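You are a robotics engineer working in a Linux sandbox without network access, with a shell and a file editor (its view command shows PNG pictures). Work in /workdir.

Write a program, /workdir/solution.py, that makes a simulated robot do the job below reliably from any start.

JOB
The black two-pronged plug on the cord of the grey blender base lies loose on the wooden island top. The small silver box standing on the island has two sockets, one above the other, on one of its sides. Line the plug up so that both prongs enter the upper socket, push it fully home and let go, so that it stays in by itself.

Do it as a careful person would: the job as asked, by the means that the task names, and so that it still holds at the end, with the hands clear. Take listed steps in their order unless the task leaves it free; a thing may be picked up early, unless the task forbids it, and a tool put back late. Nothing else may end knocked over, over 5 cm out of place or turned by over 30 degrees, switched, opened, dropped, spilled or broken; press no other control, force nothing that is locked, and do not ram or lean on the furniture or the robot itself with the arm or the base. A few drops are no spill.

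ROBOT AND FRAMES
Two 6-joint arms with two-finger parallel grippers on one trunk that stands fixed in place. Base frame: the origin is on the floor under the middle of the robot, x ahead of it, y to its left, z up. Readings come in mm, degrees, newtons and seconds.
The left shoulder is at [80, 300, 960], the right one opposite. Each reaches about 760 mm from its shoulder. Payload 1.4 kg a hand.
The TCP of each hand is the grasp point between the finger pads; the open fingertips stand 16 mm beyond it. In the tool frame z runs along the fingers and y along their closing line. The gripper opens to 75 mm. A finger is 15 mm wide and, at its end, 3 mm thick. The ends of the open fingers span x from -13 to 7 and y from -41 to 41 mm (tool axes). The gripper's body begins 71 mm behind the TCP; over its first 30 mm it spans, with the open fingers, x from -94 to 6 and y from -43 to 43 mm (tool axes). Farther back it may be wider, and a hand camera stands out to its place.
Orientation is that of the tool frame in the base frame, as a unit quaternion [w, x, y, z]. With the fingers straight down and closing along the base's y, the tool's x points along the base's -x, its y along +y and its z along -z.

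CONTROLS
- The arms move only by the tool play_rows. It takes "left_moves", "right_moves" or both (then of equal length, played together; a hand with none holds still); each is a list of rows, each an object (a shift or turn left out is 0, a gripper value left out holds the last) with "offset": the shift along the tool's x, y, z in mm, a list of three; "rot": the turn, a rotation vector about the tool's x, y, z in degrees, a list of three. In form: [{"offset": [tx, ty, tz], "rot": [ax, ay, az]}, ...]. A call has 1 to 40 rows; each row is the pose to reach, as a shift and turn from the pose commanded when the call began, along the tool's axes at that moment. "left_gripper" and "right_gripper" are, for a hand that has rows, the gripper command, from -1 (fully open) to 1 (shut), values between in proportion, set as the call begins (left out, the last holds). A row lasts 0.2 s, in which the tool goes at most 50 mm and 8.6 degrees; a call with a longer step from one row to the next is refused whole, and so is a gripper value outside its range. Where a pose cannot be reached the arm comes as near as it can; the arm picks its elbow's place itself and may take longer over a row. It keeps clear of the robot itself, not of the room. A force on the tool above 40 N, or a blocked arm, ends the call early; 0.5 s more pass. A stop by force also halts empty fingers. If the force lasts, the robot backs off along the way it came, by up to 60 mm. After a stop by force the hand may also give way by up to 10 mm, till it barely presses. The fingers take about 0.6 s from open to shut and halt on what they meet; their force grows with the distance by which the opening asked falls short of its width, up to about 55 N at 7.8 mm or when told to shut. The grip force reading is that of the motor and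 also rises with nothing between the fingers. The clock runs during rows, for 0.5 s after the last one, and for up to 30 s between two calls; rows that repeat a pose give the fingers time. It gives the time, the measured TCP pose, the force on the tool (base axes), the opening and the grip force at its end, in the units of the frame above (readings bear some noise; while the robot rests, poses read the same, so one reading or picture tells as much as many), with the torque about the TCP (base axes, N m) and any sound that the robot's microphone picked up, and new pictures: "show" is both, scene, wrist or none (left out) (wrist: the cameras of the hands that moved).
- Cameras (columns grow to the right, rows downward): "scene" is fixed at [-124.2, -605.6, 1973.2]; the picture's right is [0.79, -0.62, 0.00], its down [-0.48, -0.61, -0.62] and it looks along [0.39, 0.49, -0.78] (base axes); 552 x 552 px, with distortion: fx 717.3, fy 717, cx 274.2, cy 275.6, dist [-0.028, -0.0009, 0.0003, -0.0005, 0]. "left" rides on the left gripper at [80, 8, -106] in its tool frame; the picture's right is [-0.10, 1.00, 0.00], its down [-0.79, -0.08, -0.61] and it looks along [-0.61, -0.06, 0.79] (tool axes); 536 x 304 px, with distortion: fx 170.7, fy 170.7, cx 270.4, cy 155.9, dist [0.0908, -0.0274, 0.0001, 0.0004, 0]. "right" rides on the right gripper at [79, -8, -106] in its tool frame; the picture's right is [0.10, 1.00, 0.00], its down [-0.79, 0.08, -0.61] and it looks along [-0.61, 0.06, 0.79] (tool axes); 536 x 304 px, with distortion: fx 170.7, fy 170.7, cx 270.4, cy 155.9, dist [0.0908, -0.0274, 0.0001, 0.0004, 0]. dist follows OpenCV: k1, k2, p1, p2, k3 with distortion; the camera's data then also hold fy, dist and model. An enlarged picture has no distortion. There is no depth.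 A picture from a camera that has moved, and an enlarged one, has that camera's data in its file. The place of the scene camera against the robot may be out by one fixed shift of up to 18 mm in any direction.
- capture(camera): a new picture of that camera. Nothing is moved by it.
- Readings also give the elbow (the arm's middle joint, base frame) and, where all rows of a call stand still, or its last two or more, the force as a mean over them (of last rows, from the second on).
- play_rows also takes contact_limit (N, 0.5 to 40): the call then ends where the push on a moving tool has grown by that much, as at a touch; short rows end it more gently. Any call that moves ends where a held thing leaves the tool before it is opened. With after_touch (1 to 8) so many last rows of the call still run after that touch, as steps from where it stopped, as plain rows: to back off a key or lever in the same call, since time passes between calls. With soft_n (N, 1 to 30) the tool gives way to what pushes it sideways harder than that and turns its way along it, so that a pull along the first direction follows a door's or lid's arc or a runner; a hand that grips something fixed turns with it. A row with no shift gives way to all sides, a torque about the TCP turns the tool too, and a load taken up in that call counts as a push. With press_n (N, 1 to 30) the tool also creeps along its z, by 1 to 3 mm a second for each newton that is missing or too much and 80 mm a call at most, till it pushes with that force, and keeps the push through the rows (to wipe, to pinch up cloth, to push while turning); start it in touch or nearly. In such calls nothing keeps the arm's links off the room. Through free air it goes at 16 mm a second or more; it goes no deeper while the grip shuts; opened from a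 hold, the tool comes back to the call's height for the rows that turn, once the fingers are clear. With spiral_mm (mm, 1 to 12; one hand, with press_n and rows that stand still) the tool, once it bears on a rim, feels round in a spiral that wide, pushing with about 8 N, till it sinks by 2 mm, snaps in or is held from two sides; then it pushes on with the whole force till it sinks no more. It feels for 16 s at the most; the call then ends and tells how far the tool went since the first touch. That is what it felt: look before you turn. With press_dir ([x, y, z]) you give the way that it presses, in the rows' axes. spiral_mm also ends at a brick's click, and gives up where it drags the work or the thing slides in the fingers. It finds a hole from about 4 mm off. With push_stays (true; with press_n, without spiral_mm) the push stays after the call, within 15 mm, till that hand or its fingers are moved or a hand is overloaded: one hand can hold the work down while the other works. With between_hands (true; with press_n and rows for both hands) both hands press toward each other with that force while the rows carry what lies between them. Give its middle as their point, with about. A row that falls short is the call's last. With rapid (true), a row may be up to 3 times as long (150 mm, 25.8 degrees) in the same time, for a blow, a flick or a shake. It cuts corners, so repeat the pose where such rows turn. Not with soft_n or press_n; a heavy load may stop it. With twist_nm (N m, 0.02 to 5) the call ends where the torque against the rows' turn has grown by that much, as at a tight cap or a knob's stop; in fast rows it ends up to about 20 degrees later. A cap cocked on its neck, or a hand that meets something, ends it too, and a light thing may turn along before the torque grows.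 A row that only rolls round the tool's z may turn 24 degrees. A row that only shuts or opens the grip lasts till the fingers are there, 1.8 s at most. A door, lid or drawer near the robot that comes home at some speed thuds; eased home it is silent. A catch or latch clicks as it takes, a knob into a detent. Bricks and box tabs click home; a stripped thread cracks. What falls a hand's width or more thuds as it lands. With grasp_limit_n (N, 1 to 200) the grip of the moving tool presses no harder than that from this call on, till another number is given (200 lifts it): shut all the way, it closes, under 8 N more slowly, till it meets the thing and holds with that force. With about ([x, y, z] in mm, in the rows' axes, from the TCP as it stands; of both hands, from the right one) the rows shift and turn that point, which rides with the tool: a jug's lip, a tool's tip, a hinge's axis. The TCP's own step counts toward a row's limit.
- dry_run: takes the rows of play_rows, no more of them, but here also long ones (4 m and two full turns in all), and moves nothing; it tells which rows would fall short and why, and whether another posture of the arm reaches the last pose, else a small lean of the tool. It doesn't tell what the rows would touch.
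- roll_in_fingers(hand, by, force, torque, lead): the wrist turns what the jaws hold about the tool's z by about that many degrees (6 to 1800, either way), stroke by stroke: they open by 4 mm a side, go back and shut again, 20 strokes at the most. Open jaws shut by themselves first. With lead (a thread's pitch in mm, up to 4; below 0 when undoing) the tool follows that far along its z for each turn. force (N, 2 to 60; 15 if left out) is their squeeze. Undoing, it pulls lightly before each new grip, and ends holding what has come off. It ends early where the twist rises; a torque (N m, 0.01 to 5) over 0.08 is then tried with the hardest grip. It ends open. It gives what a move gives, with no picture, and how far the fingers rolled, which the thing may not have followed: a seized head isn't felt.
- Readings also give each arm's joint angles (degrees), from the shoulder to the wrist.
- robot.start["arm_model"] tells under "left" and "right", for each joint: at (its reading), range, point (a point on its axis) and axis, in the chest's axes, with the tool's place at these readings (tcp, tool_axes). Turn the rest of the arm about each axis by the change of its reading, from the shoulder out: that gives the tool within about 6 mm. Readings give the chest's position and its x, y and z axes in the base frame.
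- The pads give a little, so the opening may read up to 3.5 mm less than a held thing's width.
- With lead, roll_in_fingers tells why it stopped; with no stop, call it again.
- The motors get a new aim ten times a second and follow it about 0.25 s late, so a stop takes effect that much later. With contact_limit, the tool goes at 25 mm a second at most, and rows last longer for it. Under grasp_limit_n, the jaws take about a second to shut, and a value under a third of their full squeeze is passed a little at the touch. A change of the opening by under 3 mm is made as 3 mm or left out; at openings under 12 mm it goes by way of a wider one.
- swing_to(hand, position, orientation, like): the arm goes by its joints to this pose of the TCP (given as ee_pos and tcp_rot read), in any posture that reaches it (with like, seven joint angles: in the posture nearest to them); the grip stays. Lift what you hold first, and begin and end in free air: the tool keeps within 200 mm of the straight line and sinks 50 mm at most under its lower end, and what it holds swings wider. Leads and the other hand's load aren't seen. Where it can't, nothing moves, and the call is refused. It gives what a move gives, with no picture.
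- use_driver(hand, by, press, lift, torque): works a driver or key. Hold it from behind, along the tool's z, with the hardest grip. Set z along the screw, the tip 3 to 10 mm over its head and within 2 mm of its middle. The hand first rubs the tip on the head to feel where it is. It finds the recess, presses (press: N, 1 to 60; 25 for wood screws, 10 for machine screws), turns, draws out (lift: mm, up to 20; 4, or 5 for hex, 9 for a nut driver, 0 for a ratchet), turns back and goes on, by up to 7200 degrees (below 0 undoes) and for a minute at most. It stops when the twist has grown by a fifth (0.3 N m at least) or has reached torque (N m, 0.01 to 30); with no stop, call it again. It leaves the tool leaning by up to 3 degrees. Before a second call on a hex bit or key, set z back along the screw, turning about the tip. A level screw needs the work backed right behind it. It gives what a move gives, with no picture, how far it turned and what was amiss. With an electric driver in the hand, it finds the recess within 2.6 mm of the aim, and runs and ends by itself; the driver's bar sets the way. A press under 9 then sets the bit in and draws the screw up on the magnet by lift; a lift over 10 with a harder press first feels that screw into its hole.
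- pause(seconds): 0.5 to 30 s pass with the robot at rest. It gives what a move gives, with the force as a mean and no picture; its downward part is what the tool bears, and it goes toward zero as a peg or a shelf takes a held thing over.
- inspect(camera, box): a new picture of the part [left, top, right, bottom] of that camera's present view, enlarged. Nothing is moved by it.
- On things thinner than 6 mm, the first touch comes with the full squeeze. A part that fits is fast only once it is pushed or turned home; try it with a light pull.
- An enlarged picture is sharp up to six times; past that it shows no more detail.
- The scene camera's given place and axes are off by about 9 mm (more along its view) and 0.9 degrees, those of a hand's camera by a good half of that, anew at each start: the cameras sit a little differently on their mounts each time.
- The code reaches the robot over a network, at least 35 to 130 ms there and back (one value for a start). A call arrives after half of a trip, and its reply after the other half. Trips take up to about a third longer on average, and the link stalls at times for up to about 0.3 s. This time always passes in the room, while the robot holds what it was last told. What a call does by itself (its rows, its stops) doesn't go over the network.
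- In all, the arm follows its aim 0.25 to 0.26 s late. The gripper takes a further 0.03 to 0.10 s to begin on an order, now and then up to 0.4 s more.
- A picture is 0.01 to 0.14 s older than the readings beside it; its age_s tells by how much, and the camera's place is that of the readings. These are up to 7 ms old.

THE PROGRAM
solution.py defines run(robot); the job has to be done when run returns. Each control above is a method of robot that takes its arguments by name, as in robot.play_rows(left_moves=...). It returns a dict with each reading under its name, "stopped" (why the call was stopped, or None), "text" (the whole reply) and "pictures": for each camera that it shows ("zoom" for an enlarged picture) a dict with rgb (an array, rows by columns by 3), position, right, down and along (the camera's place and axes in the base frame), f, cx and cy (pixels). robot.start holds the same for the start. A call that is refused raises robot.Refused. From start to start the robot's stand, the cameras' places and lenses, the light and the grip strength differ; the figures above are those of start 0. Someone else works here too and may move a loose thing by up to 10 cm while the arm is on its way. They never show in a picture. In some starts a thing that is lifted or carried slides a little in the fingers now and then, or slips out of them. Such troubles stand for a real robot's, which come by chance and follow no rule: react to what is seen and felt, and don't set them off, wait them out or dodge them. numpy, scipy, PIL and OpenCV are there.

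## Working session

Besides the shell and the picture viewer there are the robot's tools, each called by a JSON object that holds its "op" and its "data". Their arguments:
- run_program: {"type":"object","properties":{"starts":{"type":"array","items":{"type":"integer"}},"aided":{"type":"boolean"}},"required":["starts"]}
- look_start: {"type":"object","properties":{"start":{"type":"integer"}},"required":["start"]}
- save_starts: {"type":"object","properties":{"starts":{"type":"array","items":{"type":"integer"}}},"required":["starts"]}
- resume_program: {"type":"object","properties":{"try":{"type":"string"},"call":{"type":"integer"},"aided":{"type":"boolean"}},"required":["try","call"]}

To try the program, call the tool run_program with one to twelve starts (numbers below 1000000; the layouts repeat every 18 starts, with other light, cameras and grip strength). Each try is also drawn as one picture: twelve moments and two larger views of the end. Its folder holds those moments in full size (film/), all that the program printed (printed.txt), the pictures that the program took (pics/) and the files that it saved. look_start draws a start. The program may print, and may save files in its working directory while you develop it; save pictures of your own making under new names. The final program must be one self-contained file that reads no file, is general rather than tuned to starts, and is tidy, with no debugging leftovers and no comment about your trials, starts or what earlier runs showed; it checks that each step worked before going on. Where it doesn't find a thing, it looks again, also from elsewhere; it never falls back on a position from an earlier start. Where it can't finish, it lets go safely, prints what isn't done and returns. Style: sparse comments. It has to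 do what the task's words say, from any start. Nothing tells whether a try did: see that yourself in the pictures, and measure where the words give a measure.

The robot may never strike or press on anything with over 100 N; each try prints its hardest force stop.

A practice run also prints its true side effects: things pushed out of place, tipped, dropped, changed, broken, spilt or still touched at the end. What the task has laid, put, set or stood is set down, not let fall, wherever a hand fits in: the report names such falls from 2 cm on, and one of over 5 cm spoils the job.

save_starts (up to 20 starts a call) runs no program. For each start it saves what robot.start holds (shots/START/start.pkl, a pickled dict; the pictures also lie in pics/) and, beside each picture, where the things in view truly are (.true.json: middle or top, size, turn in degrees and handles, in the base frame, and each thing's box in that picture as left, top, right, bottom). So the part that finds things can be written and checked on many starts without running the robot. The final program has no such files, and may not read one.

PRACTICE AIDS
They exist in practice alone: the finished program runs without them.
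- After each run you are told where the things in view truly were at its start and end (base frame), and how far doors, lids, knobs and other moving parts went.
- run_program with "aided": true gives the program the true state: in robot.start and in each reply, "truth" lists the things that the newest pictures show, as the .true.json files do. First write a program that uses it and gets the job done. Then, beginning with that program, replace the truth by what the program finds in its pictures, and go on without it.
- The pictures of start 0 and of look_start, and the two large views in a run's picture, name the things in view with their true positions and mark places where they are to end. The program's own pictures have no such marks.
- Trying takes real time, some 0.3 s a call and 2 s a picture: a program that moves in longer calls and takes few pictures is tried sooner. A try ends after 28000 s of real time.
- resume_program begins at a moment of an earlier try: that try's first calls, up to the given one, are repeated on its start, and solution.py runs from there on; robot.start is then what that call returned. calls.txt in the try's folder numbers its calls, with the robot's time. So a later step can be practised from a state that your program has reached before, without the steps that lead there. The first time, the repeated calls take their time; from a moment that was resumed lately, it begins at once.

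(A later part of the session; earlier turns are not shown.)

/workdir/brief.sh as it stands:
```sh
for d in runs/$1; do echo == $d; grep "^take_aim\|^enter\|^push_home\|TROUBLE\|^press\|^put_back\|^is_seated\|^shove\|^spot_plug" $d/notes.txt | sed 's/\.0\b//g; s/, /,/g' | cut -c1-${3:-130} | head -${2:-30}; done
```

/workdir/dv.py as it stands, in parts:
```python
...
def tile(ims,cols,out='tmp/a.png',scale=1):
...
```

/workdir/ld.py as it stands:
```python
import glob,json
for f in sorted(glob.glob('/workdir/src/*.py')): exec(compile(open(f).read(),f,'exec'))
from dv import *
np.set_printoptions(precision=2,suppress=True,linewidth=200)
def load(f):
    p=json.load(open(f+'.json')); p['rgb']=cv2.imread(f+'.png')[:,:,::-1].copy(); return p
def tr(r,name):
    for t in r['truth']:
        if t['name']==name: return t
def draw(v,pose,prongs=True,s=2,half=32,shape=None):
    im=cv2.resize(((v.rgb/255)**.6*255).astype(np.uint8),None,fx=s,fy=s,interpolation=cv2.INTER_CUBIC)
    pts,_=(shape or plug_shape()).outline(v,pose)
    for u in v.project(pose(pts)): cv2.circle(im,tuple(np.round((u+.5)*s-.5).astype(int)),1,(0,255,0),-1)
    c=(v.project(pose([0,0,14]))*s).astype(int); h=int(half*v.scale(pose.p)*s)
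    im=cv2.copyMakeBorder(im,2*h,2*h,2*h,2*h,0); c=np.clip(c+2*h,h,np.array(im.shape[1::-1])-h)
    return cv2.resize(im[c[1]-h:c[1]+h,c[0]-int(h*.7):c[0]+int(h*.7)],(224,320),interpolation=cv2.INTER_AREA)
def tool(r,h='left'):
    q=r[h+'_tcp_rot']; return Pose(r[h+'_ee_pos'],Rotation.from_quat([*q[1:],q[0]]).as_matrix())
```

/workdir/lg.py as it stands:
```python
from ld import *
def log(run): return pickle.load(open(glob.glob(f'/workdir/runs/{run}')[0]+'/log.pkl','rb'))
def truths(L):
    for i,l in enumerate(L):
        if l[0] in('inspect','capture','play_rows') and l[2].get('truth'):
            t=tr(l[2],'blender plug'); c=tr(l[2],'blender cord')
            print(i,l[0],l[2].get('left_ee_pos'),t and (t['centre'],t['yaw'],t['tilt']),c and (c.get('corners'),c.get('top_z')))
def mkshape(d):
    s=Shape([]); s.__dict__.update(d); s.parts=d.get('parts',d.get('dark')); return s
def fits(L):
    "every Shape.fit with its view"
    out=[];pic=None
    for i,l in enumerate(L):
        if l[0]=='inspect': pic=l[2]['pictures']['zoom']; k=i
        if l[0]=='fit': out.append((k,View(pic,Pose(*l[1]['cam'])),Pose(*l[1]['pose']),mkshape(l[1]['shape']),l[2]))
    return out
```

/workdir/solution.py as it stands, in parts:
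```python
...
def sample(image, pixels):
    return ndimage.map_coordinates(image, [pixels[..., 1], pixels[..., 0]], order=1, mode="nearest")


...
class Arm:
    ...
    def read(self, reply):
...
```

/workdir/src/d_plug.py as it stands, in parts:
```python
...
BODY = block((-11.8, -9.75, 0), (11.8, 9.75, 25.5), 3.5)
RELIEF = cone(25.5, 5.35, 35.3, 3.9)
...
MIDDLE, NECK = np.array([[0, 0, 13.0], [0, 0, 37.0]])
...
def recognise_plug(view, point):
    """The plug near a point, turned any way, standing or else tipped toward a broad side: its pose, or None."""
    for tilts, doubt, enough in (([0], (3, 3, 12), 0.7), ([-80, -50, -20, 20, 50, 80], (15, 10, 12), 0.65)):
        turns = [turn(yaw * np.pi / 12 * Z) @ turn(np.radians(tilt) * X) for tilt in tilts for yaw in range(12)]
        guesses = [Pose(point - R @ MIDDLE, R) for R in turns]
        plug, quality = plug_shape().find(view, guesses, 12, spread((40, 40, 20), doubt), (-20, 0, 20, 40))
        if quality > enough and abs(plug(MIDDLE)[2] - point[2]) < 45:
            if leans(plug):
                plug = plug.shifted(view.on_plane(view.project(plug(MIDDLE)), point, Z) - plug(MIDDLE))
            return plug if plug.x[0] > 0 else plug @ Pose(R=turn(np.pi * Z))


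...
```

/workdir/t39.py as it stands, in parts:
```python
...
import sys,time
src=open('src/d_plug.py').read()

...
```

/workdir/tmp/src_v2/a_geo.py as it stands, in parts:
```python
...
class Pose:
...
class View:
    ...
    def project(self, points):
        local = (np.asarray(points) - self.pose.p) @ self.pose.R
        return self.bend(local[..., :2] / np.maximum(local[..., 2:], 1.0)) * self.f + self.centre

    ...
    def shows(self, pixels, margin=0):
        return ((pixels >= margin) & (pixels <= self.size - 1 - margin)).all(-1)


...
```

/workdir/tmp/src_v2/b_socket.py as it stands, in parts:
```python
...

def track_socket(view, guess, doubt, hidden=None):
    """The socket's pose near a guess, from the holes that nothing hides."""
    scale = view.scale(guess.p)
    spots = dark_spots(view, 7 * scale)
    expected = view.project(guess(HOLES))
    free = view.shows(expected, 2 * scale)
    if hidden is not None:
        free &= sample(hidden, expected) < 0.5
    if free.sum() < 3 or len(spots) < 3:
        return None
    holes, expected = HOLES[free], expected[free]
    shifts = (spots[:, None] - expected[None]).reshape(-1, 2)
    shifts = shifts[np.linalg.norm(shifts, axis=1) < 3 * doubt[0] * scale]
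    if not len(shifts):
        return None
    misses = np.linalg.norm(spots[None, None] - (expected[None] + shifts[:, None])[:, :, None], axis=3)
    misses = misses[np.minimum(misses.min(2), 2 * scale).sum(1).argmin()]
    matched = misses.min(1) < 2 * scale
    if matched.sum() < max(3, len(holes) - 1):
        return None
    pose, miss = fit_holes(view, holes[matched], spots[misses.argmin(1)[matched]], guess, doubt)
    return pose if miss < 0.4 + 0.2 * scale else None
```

```bash
cd /workdir && sed -n 3,26p runs/040_start30/notes.txt | sed 's/\.0\b//g; s/, /,/g; s/ F .*//; s/ None//' | cut -c1-100; for s in 33 35 34; do echo == $s; grep "TROUBLE\|^spot_\|^take_aim\|^enter\|^push_home\|^press" runs/040_start$s/notes.txt | sed 's/\.0\b//g; s/, /,/g; s/ None//' | cut -c1-110; done; python3 t32.py '040*' | tail -1; grep -h -c "^press" runs/040*/notes.txt | tr '\n' ' '
```

```text
calibrate True 0.69 [75.9,13.4,-108.3,-28.1,-31.5,92]
spot_socket [495.2,-75.5,1013.5,-1.7,131.2,121.4]
survey socket
move [390,190.3,1050.5] err [0,0.3,0.5] [500,100,918,-179,0]
spot_plug [633.9,-26.5,931.7,51.6,-45.6,-73.7] 0.66
survey plug
grip 30 29.9 [500,100,918,-179,0]
move [563.4,15,1022.9] err [1.7,1.1,1.9] [500,100,918,-179,0]
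follow_plug [615.6,-48.6,933.2,51.6,-45.6,-73.7] 0.44 [500,100,918,-179,0]
move [561.5,-22.5,1002.1] err [-1.7,-0.6,1.6] [500,100,918,-179,0]
follow_plug [615.2,-48.7,931.6,51.6,-45.6,-73.7] 0.35 [500,100,918,-179,0]
move [574.3,-29.7,985.4] err [-0,0.2,-1.5] [500,100,918,-179,0]
follow_plug [587.7,-77.9,963.9,51.6,-45.6,-73.7] 0.44 [500,100,918,-179,0]
move [543.6,-44,987.6] err [1.1,-1.9,-4] [500,100,918,-179,0]
move [547.4,-42.6,989.9] err [-0,2.9,4.3] [500,100,918,-179,0]
turn_joint 3 0.63 [547.1,-42.4,989.6] [500,100,918,-179,0]
turn_joint 3 0.63 [546.3,-41.5,987.3] [500,100,918,-179,0]
grip 30 29.9 [500,100,918,-179,0]
grip 0 0 [500,100,918,-179,0]
grip 0 0 [500,100,918,-179,0]
grip 0 0 [500,100,918,-179,0]
move [485.1,1.1,1053.5] err [1.2,0.3,-0.4] [500,100,918,-179,0]
grip 75 74.9 [500,100,918,-179,0]
let_go [500,100,918,-179,0]
== 33
spot_socket [584,-78.4,996.8,1.2,126.9,124.6]
spot_plug
spot_plug [602.4,91.8,898.4,-1.6,0.3,-1.2] 0.78
take_aim [0. 0.] miss [0,0.4] [-5.9,0.1,11.7] [599,-42,989,180,90]
enter True [0.9,0.7,0.7] [591,-53,989,-178,90]
press 25 [572.6,-60.8,998.2] F [-2.1,5.2,-0.5] [590,-53,989,-178,90]
press 29 [571.7,-61.8,998.2] F [-5.1,8.8,1.1] [590,-55,989,-179,90] heard: snap
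press 3 [576.2,-55.3,997.7] F [-1.2,-0.9,0] [590,-55,989,-179,90]
push_home True [0.7,0.6,0.9] [590,-55,989,180,90]
== 35
spot_socket [526.2,-86.9,1017.9,1.7,128.7,119.9]
spot_plug [549.3,77.2,916.4,-3.7,-1.3,-1.1] 0.88
take_aim [0. 0.] miss [0.2,0.4] [-4.3,0,9.2] [546,-49,988,180,90]
enter False [-12.1,-2.7,4.3] [552,-54,986,-176,89]
take_aim [2.8 0. ] miss [-0,0] [-2.2,-0.3,9.7] [544,-48,988,179,90]
enter True [-0.5,1.2,4.7] [540,-53,989,-178,90]
press 25 [504.8,-59.5,1010.6] F [1.3,5.1,-2] [540,-55,989,-180,90] heard: snap
press 3 [508.7,-53.4,1010.2] F [2.6,-1.4,-1.5] [540,-55,989,-180,90]
push_home True [0.1,1.4,3.8] [540,-55,989,-180,90]
== 34
spot_socket [555.9,-69.5,1009.8,4,-130.8,-122.6]
spot_plug [561,96.2,909.1,-3.8,-1.7,4.9] 0.91
see_held TROUBLE the plug has slipped in the fingers
spot_plug [547.4,57.9,910.4,-3.9,-1,24.4] 0.91
take_aim [0. 0.] miss [-0.5,0.3] [-6.5,0.9,10.7] [546,-45,990,180,89]
enter True [-2.3,-0.7,3.2] [540,-53,989,-177,89]
press 25 [518.9,-55.7,1003.2] F [-3.6,7.1,-0.8] [540,-53,989,-177,89]
press 29 [518.4,-56.8,1003.3] F [-2.6,7.8,-1.7] [540,-55,989,-179,90] heard: snap
press 3 [522.3,-50.9,1002.7] F [0.9,-0.9,-1.9] [540,-55,989,-179,90]
push_home True [-2,-0.4,2.6] [540,-55,989,-179,90]
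[3.2 2.7 2.7 2.9] [8.  4.9 1.6 1.8]
3 2 2 2 2 3 2 2 3 3 3 2 
```

```bash
cd /workdir && cat > t40.py <<'EOF'
from lg import *
import sys
ims=[]
for r in sys.argv[1:]:
    L=log(r); on=False; k=0
    for i,l in enumerate(L):
        if l[0]=='note' and l[1]=='survey' and l[2][0]=='socket': on=True
        if not on: continue
        if l[0]=='inspect': pic=l[2]['pictures']['zoom']
        if l[0]=='fit' and k<6:
            v=View(pic,Pose(*l[1]['cam'])); p=Pose(*l[1]['pose']); print(r,p(MIDDLE).round(),p.z.round(2),round(l[2],2)); ims.append(draw(v,p,half=45)); k+=1
        if l[0]=='note' and l[1]=='spot_plug' and l[2]: break
tile(ims,6)
EOF
python3 t40.py 040_start30 040_start33
```

```text
040_start30 [645. -43. 933.] [0.05 0.04 1.  ] 0.25
040_start30 [691. -73. 905.] [-0.89 -0.11  0.45] 0.66
040_start33 [604.  91. 914.] [-0.05  0.02  1.  ] 0.54
040_start33 [579.  99. 927.] [ 0.03 -0.03  1.  ] 0.49
040_start33 [646. 302. 920.] [-0.01 -0.19  0.98] 0.33
040_start33 [610. 293. 941.] [-0.4   0.27  0.88] 0.36
040_start33 [470. 387. 923.] [0. 0. 1.] 0.0
040_start33 [480. 400. 919.] [-0.96 -0.2   0.18] 0.17
```

View /workdir/tmp/a.png

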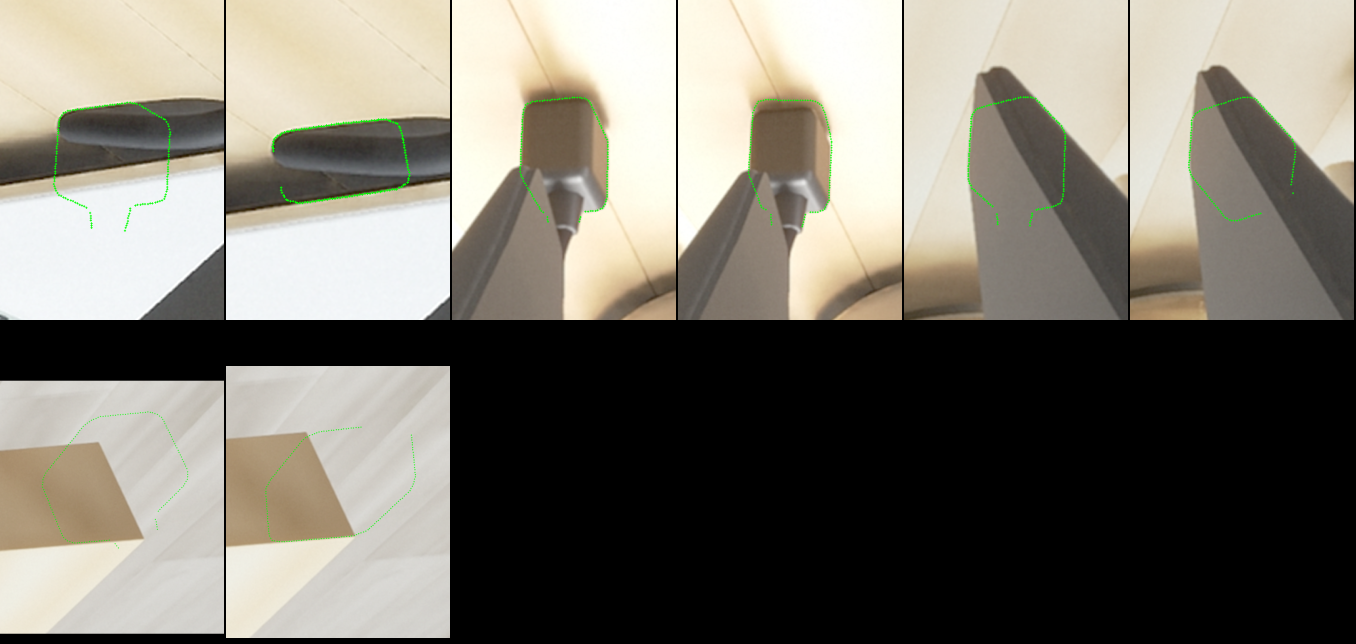

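```bash
cd /workdir && cat > t41.py <<'EOF'
from lg import *
import os,sys
T,Fa=[],[]
for d in sorted(sum([glob.glob('runs/'+p) for p in sys.argv[1:]],[])):
    r=os.path.basename(d); L=log(r); table=None
    for i,l in enumerate(L):
        if l[0]=='inspect': pic=l[2]['pictures']['zoom']; n=0
        if l[0] in('inspect','capture','play_rows') and l[2].get('truth') and tr(l[2],'blender plug'): tt=tr(l[2],'blender plug')
        if l[0]=='note' and l[1]=='spot_socket' and l[2]: table=l[2][2]-89
        if l[0]=='fit' and table and not len(l[1]['shape']['clutter']) and l[1]['shape']['on_wood']:
            v=View(pic,Pose(*l[1]['cam'])); p=Pose(*l[1]['pose']); n+=1
            whole=v.shows(v.project(p(np.concatenate([BODY,RELIEF]))),4).all()
            true=np.linalg.norm((p(MIDDLE)-tt['centre'])[:2])<55
            (T if true else Fa).append((round(l[2],2),n,bool(whole),int(p(MIDDLE)[2]-table-13),tt['tilt'],r[:3]+r[9:]))
print('false',sorted(Fa)[::-1][:10],len(Fa))
up=[t for t in T if t[1]==1 and t[4]<20]; print('true upright',sorted(up)[:10],len(up),'dz',min(t[3] for t in up if t[0]>.7),max(t[3] for t in up if t[0]>.7),'not whole',[t for t in T if not t[2]])
print('true tipped',sorted([t[:4] for t in T if t[1]==2 and t[4]>20 and t[5][:3]>='038'])[:12])
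EOF
python3 t41.py '029*' '03[4-9]*' '040*'
```

```text
false [(0.66, 2, True, 62, 90, '03822'), (0.66, 2, True, 60, 90, '03822'), (0.66, 2, True, 32, 90, '03410'), (0.66, 2, True, -32, 0, '04030'), (0.64, 2, True, 31, 90, '03410'), (0.64, 2, True, 27, 90, '03410'), (0.63, 2, True, 27, 90, '03410'), (0.62, 2, True, 15, 90, '03822'), (0.61, 2, True, 29, 90, '03822'), (0.59, 2, True, -25, 86, '03414')] 170
true upright [(0.54, 1, True, -6, 0, '04033'), (0.78, 1, True, -9, 0, '04033'), (0.8, 1, True, -12, 0, '02912'), (0.82, 1, True, 4, 11, '03922'), (0.83, 1, True, -11, 0, '03412'), (0.83, 1, True, -10, 0, '03821'), (0.83, 1, True, -10, 0, '03921'), (0.84, 1, True, -2, 0, '03824'), (0.84, 1, True, 1, 19, '03824'), (0.85, 1, True, -12, 0, '03618')] 93 dz -13 4 not whole []
true tipped [(0.56, 2, True, 13), (0.58, 2, True, 9), (0.59, 2, True, 8), (0.61, 2, True, 12), (0.72, 2, True, -5), (0.73, 2, True, -2), (0.73, 2, True, 1), (0.74, 2, True, 5), (0.77, 2, True, 16), (0.78, 2, True, -12), (0.78, 2, True, -11), (0.79, 2, True, -11)]
```

```bash
cd /workdir && python3 - <<'EOF'
def edit(p,pairs):
    s=open(p).read()
    for a,b in pairs:
        assert a in s,a
        s=s.replace(a,b)
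    open(p,'w').write(s)
edit('src/d_plug.py',[("for tilts, doubt, enough in (([0], (3, 3, 12), 0.7), ([-80, -50, -20, 20, 50, 80], (15, 10, 12), 0.65)):","for tilts, doubt in ([0], (3, 3, 12)), ([-80, -50, -20, 20, 50, 80], (15, 10, 12)):"),
 ("quality > enough and abs(plug(MIDDLE)[2] - point[2]) < 45","quality > 0.7 and abs(plug(MIDDLE)[2] - point[2]) < 30")])
edit('src/b_socket.py',[("def track_socket(view, guess, doubt, hidden=None):","def track_socket(view, guess, doubt):"),
 ("from the holes that nothing hides","from the holes that are in view"),
 ("    if hidden is not None:\n        free &= sample(hidden, expected) < 0.5\n","")])
EOF
sh mk.sh && python3 - <<'EOF'
import re,ast
s=open('/workdir/solution.py').read(); t=ast.parse(s)
names=set()
for n in ast.walk(t):
    if isinstance(n,(ast.FunctionDef,ast.ClassDef)): names.add(n.name)
    if isinstance(n,ast.Name) and isinstance(n.ctx,ast.Store): names.add(n.id)
    if isinstance(n,ast.Attribute) and isinstance(n.ctx,ast.Store): names.add(n.attr)
print([n for n in names if len(re.findall(r'\b'+n+r'\b',s))<2])
print([(i+1,len(l)) for i,l in enumerate(s.split('\n')) if len(l)>120], len(s.split('\n')))
EOF
sed -n '/^# -* the job/,$p' solution.py; grep -n -B3 "^# ------" solution.py | head -40
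```

```text
['__matmul__', '__call__']
[(147, 122), (618, 122)] 1015
# ---------------------------------------------------------------- the job

def leaning(pitch, azimuth=0.0):
    """Fingers ahead and down by pitch degrees, closing sideways."""
    return turn(np.radians(azimuth) * Z) @ turn(np.radians(90 + pitch) * Y)


LOOKOUTS = [Pose((390, 190, 1050), leaning(58)), Pose((420, 40, 1070), leaning(52, 10)),
            Pose((380, 280, 1080), leaning(58, -30)), Pose((400, 100, 1100), leaning(50, -15))]
FINGERTIP = np.array([0, 0, 16.0])
PINCH = np.array([1.5, 0, 12.3])
GRASP = Pose(PINCH - leaning(19) @ FINGERTIP, leaning(19))
KEYED = Pose(R=turn(np.pi * Z))
APPROACH = ([-60, 0, 79], 40), ([-36, 0, 57], 2.5), ([-22, 0, 45], 0.5)
LIFT = 45.0
SIGHT_GAP, SIGHT_HEIGHT = 35.0, 37.0
SIGHTINGS = 2.1, 1.85, 1.6, 1.4, 1.2, 1.0
MOUTH = 2.5
AIM_TRIM = np.array([-1.3, -0.4, 0])
AIMS = np.array([(0, 0), (2.8, 0), (-2.8, 0), (0, 0), (0, -2.8), (0, 2.8), (3, 3), (-3, -3), (3, -3), (-3, 3)])
PUSHES = 25, 29, 35
CRAMPED, ROOM = 60.0, 170.0
ATTEMPTS = 8


class Job:
    def __init__(self, robot):
        self.arm = Arm(robot)
        self.calibrated = False
        self.socket = None
        self.held = None
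        self.measures = []
        self.taken = None
        self.overreach = 0.0
        self.refusals = 0

    def spot_socket(self):
        for pixel in pale_specks(self.arm.picture())[:5]:
            socket = find_socket(self.arm.enlarge(pixel, 180))
            if socket:
                return socket

    def spot_plug(self):
        view = self.arm.picture()
        for point in dark_lumps(view, self.socket.p[2] - SOCKET_HEIGHT)[:4]:
            plug = recognise_plug(self.arm.look_at([point], 30), point)
            if plug and self.arm.plan(stood_up(plug, self.heading(plug)) @ GRASP):
                return plug

    def survey(self, spot, name):
        for lookout in LOOKOUTS:
            if self.arm.plan(lookout):
                self.arm.move(lookout)
                self.calibrated = self.calibrated or self.arm.calibrate()
                found = spot()
                if found:
                    return found, lookout
        raise Trouble(f"the {name} was not found")

    def clutter(self):
        return [self.arm.tool(finger) for finger in fingers(self.arm.opening)]

    def follow_plug(self, plug, slack):
        """Before a dark background the outline gives the plug's direction, but not its distance.
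        From low down a highlight passes for its edge, so it may come out farther only by the slack."""
        guess = plug if leans(plug) else stood_up(plug)
        fits = []
        for reach in 15, 40:
            view = self.arm.look_at(plug(np.concatenate([BODY, RELIEF])), reach)
            doubt = spread(reach / 2, 8 if leans(plug) else (3, 0.7, 1))
            fits.append(plug_shape(self.clutter()).find(view, [guess], reach, doubt, (-reach / 2, 0, reach / 2)))
            if fits[-1][1] > 0.6:
                break
        seen, quality = max(fits, key=lambda fit: fit[1])
        if quality < 0.25:
            raise Trouble("the plug is not where it was seen")
        ray, distance = seen.p - view.pose.p, np.linalg.norm(plug.p - view.pose.p)
        if quality > 0.6:
            return Pose(view.pose.p + unit(ray) * min(np.linalg.norm(ray), distance + slack), seen.R)
        return Pose(view.pose.p + unit(ray) * distance, plug.R)

    def before_box(self):
        """A level frame at the socket: x along the plate and away from the robot, y across it."""
        along = np.cross(self.socket.z, Z)
        return Pose(self.socket.p, axes(Z, along * np.sign(along[0])))

    def room(self, point):
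        return self.before_box().inv()(point)[1]

    def heading(self, plug):
        """The way to come at the plug: along its width, as far as the box leaves the hand room for that."""
        box = self.before_box()
        most = np.clip((self.room(plug.p) - 58) / 65, -0.5, 0.7)
        return turn(np.clip(np.arctan2(plug.x @ box.y, plug.x @ box.x), -0.6, most) * Z) @ box.x

    def close_in(self, plug, opening, heading=None):
        """Come up to the plug in stages, looking anew from each."""
        self.arm.grip(opening)
        for standoff, slack in APPROACH:
            self.arm.move(stood_up(plug, heading) @ GRASP.shifted(standoff), 15)
            plug = self.follow_plug(plug, slack)
        return plug

    def reach_down(self, tip, heading):
        """A flat hand keeps the broad fingers behind the cord, whose arch would twist the plug if squeezed."""
        arm = self.arm
        hand = Pose(tip, axes(Z, heading)) @ GRASP.shifted(-PINCH)
        arm.move(hand.shifted(6 * (Z - heading)), 10)
        arm.move(hand, 3)
        arm.level(lambda: (arm.tool(FINGERTIP) - tip)[2], FINGERTIP, Z, 1.8)

    def take(self, tip, heading):
        arm = self.arm
        self.reach_down(tip, heading)
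        self.held, self.measures, self.taken = GRASP.inv(), [], arm.tool
        for opening in 30, 0, 0:
            arm.grip(opening)
        if arm.opening < 3:
            raise Trouble("the fingers missed the plug")
        arm.move(self.taken.shifted(LIFT * Z), 10)

    def clear_of_box(self, point):
        return point + max(0, 25 - self.room(point)) * self.before_box().y

    def rearrange(self, plug, heading):
        """Bring an awkward plug into the open. One that fell over is swept by its foot, till the cord rights it.
        Close to the box the fingers cannot open round the body, so they fetch it by the neck."""
        out = self.before_box().y
        if plug.z @ out > 0.55:
            plug = self.close_in(plug, 0, heading)
            self.reach_down(self.clear_of_box(plug(MIDDLE) - 28 * out + 8 * heading), heading)
            self.arm.move(self.arm.tool.shifted((125 - self.room(self.arm.tool(FINGERTIP))) * out), 5, touching=True)
            self.let_go(20)
        elif self.room(plug.p) < CRAMPED:
            self.take(self.clear_of_box(self.close_in(plug, 30, heading)(NECK)) + 6 * heading, heading)
        else:
            self.take(self.close_in(plug, 60, heading)(MIDDLE) + 6 * heading, heading)
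        self.put_back()

    def pick(self):
        for _ in range(4):
            plug, _ = self.survey(self.spot_plug, "plug")
            heading = self.heading(plug)
            if self.room(plug.p) > CRAMPED and not leans(plug) and degrees_between(heading, stood_up(plug).x) < 6:
                plug = stood_up(self.close_in(plug, 52))
                self.take(plug(PINCH - self.overreach * X), plug.x)
                return self.see_held()
            self.rearrange(plug, heading)
        raise Trouble("the plug does not stand where it can be taken")

    def see_held(self):
        """The middle of the last three measurements counts, as one alone may be the light's doing."""
        if not 16.5 < self.arm.opening < 21.5:
            raise Trouble("the plug is not squarely between the fingers")
        guess = self.arm.tool @ self.held
        seen, support = measure_held(self.arm.look_at(guess(LINES_HELD.reshape(-1, 3)), 13), guess)
        self.measures = self.measures[-2:] + [(GRASP.inv().step_to(self.arm.tool.inv() @ seen), support.sum() > 4.5)]
        clear = [step for step, is_clear in self.measures if is_clear]
        if 2 * len(clear) < len(self.measures):
            raise Trouble("the plug cannot be made out in the hand")
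        self.held = GRASP.inv().nudged(np.median(clear, 0))
        across, _, along = self.held.inv()(FINGERTIP)
        if len(self.measures) == 1:
            self.overreach += np.clip(0.7 * (across - PINCH[0]), -6, 6)
        if not (-5 < across < 9 and 7.5 < along < 17) or degrees_between(self.held.z, GRASP.inv().z) > 9:
            raise Trouble("the plug has slipped in the fingers")

    def see_socket(self, margin):
        view = self.arm.look_at(self.socket(HOLES), margin)
        socket = find_socket(view, 90, 300) or track_socket(view, self.socket, spread(margin / 3, 2))
        self.socket = socket or self.socket
        return socket is not None

    def hand_at(self, gap, aim=(0, 0), lean=0.0):
        """The hand's pose that holds the plug before the socket, leaning away from the plate by some degrees."""
        return self.socket @ Pose([*aim, gap]) @ KEYED @ Pose(R=turn(np.radians(lean - 1.5) * Y)) @ self.held.inv()

    def height(self, hand):
        """How far before the plate the camera is."""
        return self.socket.inv()(hand(self.arm.mount.p))[2]

    def face(self):
        return self.arm.tool(self.held.p)

    def gap(self):
        return self.socket.inv()(self.face())[2]

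    def slant(self):
        """The sideways run of the swivel joint's arc, per millimetre of gap."""
        way = self.arm.sweep(SWIVEL, self.face()) @ self.socket.R
        return way[:2] / way[2]

    def offer(self, gap, aim=(0, 0), stride=10):
        self.arm.move(self.hand_at(gap, aim + self.slant() * min(gap - MOUTH, 10)), stride)

    def miss(self, aim):
        """How far from the aim the swivel joint alone would land the plug."""
        return self.socket.inv()(self.face())[:2] - self.slant() * (self.gap() - MOUTH) - aim

    def line_up(self):
        """The camera loses the holes near the plate, so the drift of their sightings is carried forward.
        The first one is left out of that: the joints came to it from the other side of their play."""
        lean = np.interp(SIGHT_HEIGHT, [self.height(self.hand_at(SIGHT_GAP, lean=a)) for a in (0, 20)], (0, 20))
        shares, places, levels = [], [], []
        for share in SIGHTINGS:
            self.arm.move(self.hand_at(share * SIGHT_GAP, lean=share * lean), 10)
            self.see_held()
            if self.see_socket(12 if shares else 30):
                shares.append(share)
                places.append(self.socket.p)
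                levels.append(self.socket([0, 0, self.gap()])[2])
        if len(shares) < 4:
            raise Trouble("the socket cannot be made out from near by")
        x, y, _ = np.polyfit(shares[1:], places[1:], 1)[1]
        self.socket = Pose((x, y, np.mean(levels[1:])), self.socket.R) @ Pose(AIM_TRIM)

    def take_aim(self, aim):
        self.offer(22, aim, 5)
        self.see_held()
        for gap in 14, 10.5, 9, 9, 9:
            self.offer(gap, aim)
            if gap < 12 and abs(self.miss(aim)[0]) < 0.6 and abs(self.miss(aim)[1]) < 5:
                break
        self.arm.level(lambda: self.miss(aim)[1], self.held.p, self.socket.y, 0.5)

    def enter(self):
        """Bring the plug lightly onto the plate. In the holes it no longer slides when the arm reaches on."""
        arm = self.arm
        arm.turn_joint(SWIVEL, -(self.gap() + 9) / (arm.sweep(SWIVEL, self.face()) @ self.socket.z), 12)
        for depth in 6, 10:
            before = self.face()
            arm.move(arm.tool.shifted(-depth * self.socket.z), 2, touching=True)
        slid = np.linalg.norm(self.face() - before)
        arm.relax()
        arm.relax()
        return slid < 2.2

    def push_home(self):
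        """Push harder each time until it snaps, then try it with a pull, a firmer one if no snap was heard.
        Each push ebbs at once: were it held, its long lead would count as a blocked arm."""
        arm = self.arm
        joints, face, way = arm.joints, self.face(), -self.socket.z
        for peak in PUSHES:
            rise = np.arange(4, peak - 1, 4)
            stopped = arm.press([*rise, peak, *rise[::-1]], way, face, joints)
            if stopped or arm.snapped:
                break
        if not arm.snapped and self.refusals:
            arm.shove(way, face, arm.joints)
        arm.press(np.array([0, 0.5, 1, 1]) * (3 if arm.snapped else 8), -way, face, joints)
        fast = np.linalg.norm(self.face() - face) < 6
        arm.relax()
        self.refusals += not fast
        return fast

    def plug_in(self):
        self.arm.move(self.hand_at(100), 15)
        self.see_held()
        self.line_up()
        for aim in AIMS:
            for _ in range(3):
                self.take_aim(aim)
                entered = self.enter()
                if entered and self.push_home():
                    return
                self.arm.move(self.arm.tool.shifted(10 * self.socket.z), 4)
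                if not entered:
                    break
        raise Trouble("the prongs did not go home in the holes")

    def let_go(self, rise):
        """Empty fingers draw back before they open, so as not to upset a plug that fell beside them."""
        arm = self.arm
        self.held = None
        if arm.opening > 3:
            arm.grip(32)
            arm.grip(FULL_OPENING)
        retreats = [arm.tool.shifted(rise * Z - back * arm.tool.z) for back in (80, 65, 50, 35)]
        arm.move(next(filter(arm.plan, retreats), retreats[-1]), 10)
        arm.grip(FULL_OPENING)

    def put_back(self):
        """Stand whatever the fingers still hold on the table, square to the robot's reach and well before the box."""
        arm, box = self.arm, self.before_box()
        if self.held is None:
            return
        plug = self.taken @ GRASP.inv()
        hand = Pose(plug.p + max(0, ROOM - self.room(plug.p)) * box.y, box.R) @ GRASP
        try:
            arm.grip(0)
            if arm.opening > 3:
                if self.gap() < 60 and abs(arm.tool.y[2]) > 0.7:
                    arm.move(arm.tool.shifted((90 - self.gap()) * box.y), 8)
                arm.move(hand.shifted(LIFT * Z), 12)
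                arm.move(hand.shifted((-10 if arm.opening > 16.5 else 10) * Z), 5, touching=True)
                arm.relax()
        finally:
            self.let_go(40)

    def is_seated(self, socket, lookout):
        """From where the bare socket was first seen, its white face must now be covered by the black plug."""
        self.arm.move(lookout)
        view = self.arm.look_at(socket(HOLES), 25)
        upper, lower = (np.median(sample(view.grey, view.project(socket(block((-4, y - 4, 6), (4, y + 4, 12))))))
                        for y in (0, -SOCKET_PITCH))
        return upper < 0.6 * lower

    def attempt(self):
        try:
            self.pick()
            self.plug_in()
        except Trouble as trouble:
            print("Starting over:", trouble)
            self.put_back()
        else:
            self.let_go(0)

    def run(self):
        self.arm.move(self.arm.tool.shifted(90 * Z))
        socket, lookout = self.survey(self.spot_socket, "socket")
        for _ in range(ATTEMPTS):
            self.socket = socket
            try:
                self.attempt()
            except Trouble as trouble:
                print("Letting go was not smooth:", trouble)
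            if self.is_seated(socket, lookout):
                return
            if self.arm.knocks > 1:
                raise Trouble("the hand keeps running into something")
        raise Trouble("no attempt held")


def run(robot):
    try:
        Job(robot).run()
    except Trouble as trouble:
        print("Not done: the plug is not in the upper socket;", trouble)
13-    pass
14-
15-
16:# ---------------------------------------------------------------- geometry
--
135-    return pose
136-
137-
138:# ---------------------------------------------------------------- the socket
--
244-        return None
245-    pose, miss = fit_holes(view, holes[matched], spots[misses.argmin(1)[matched]], guess, doubt)
246-    return pose if miss < 0.4 + 0.2 * scale else None
247:# ---------------------------------------------------------------- dark things, by their outline
--
365-        return max(fits, key=lambda fit: fit[1])
366-
367-
368:# ---------------------------------------------------------------- the fingers and the plug
--
488-    return max(map(climb, (-14, -7, 0, 7)), key=lambda fit: fit[0])[1:]
489-
490-
491:# ---------------------------------------------------------------- the left arm and its camera
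--
674-        return quality > 0.5
675-
676-
677:# ---------------------------------------------------------------- the job
```

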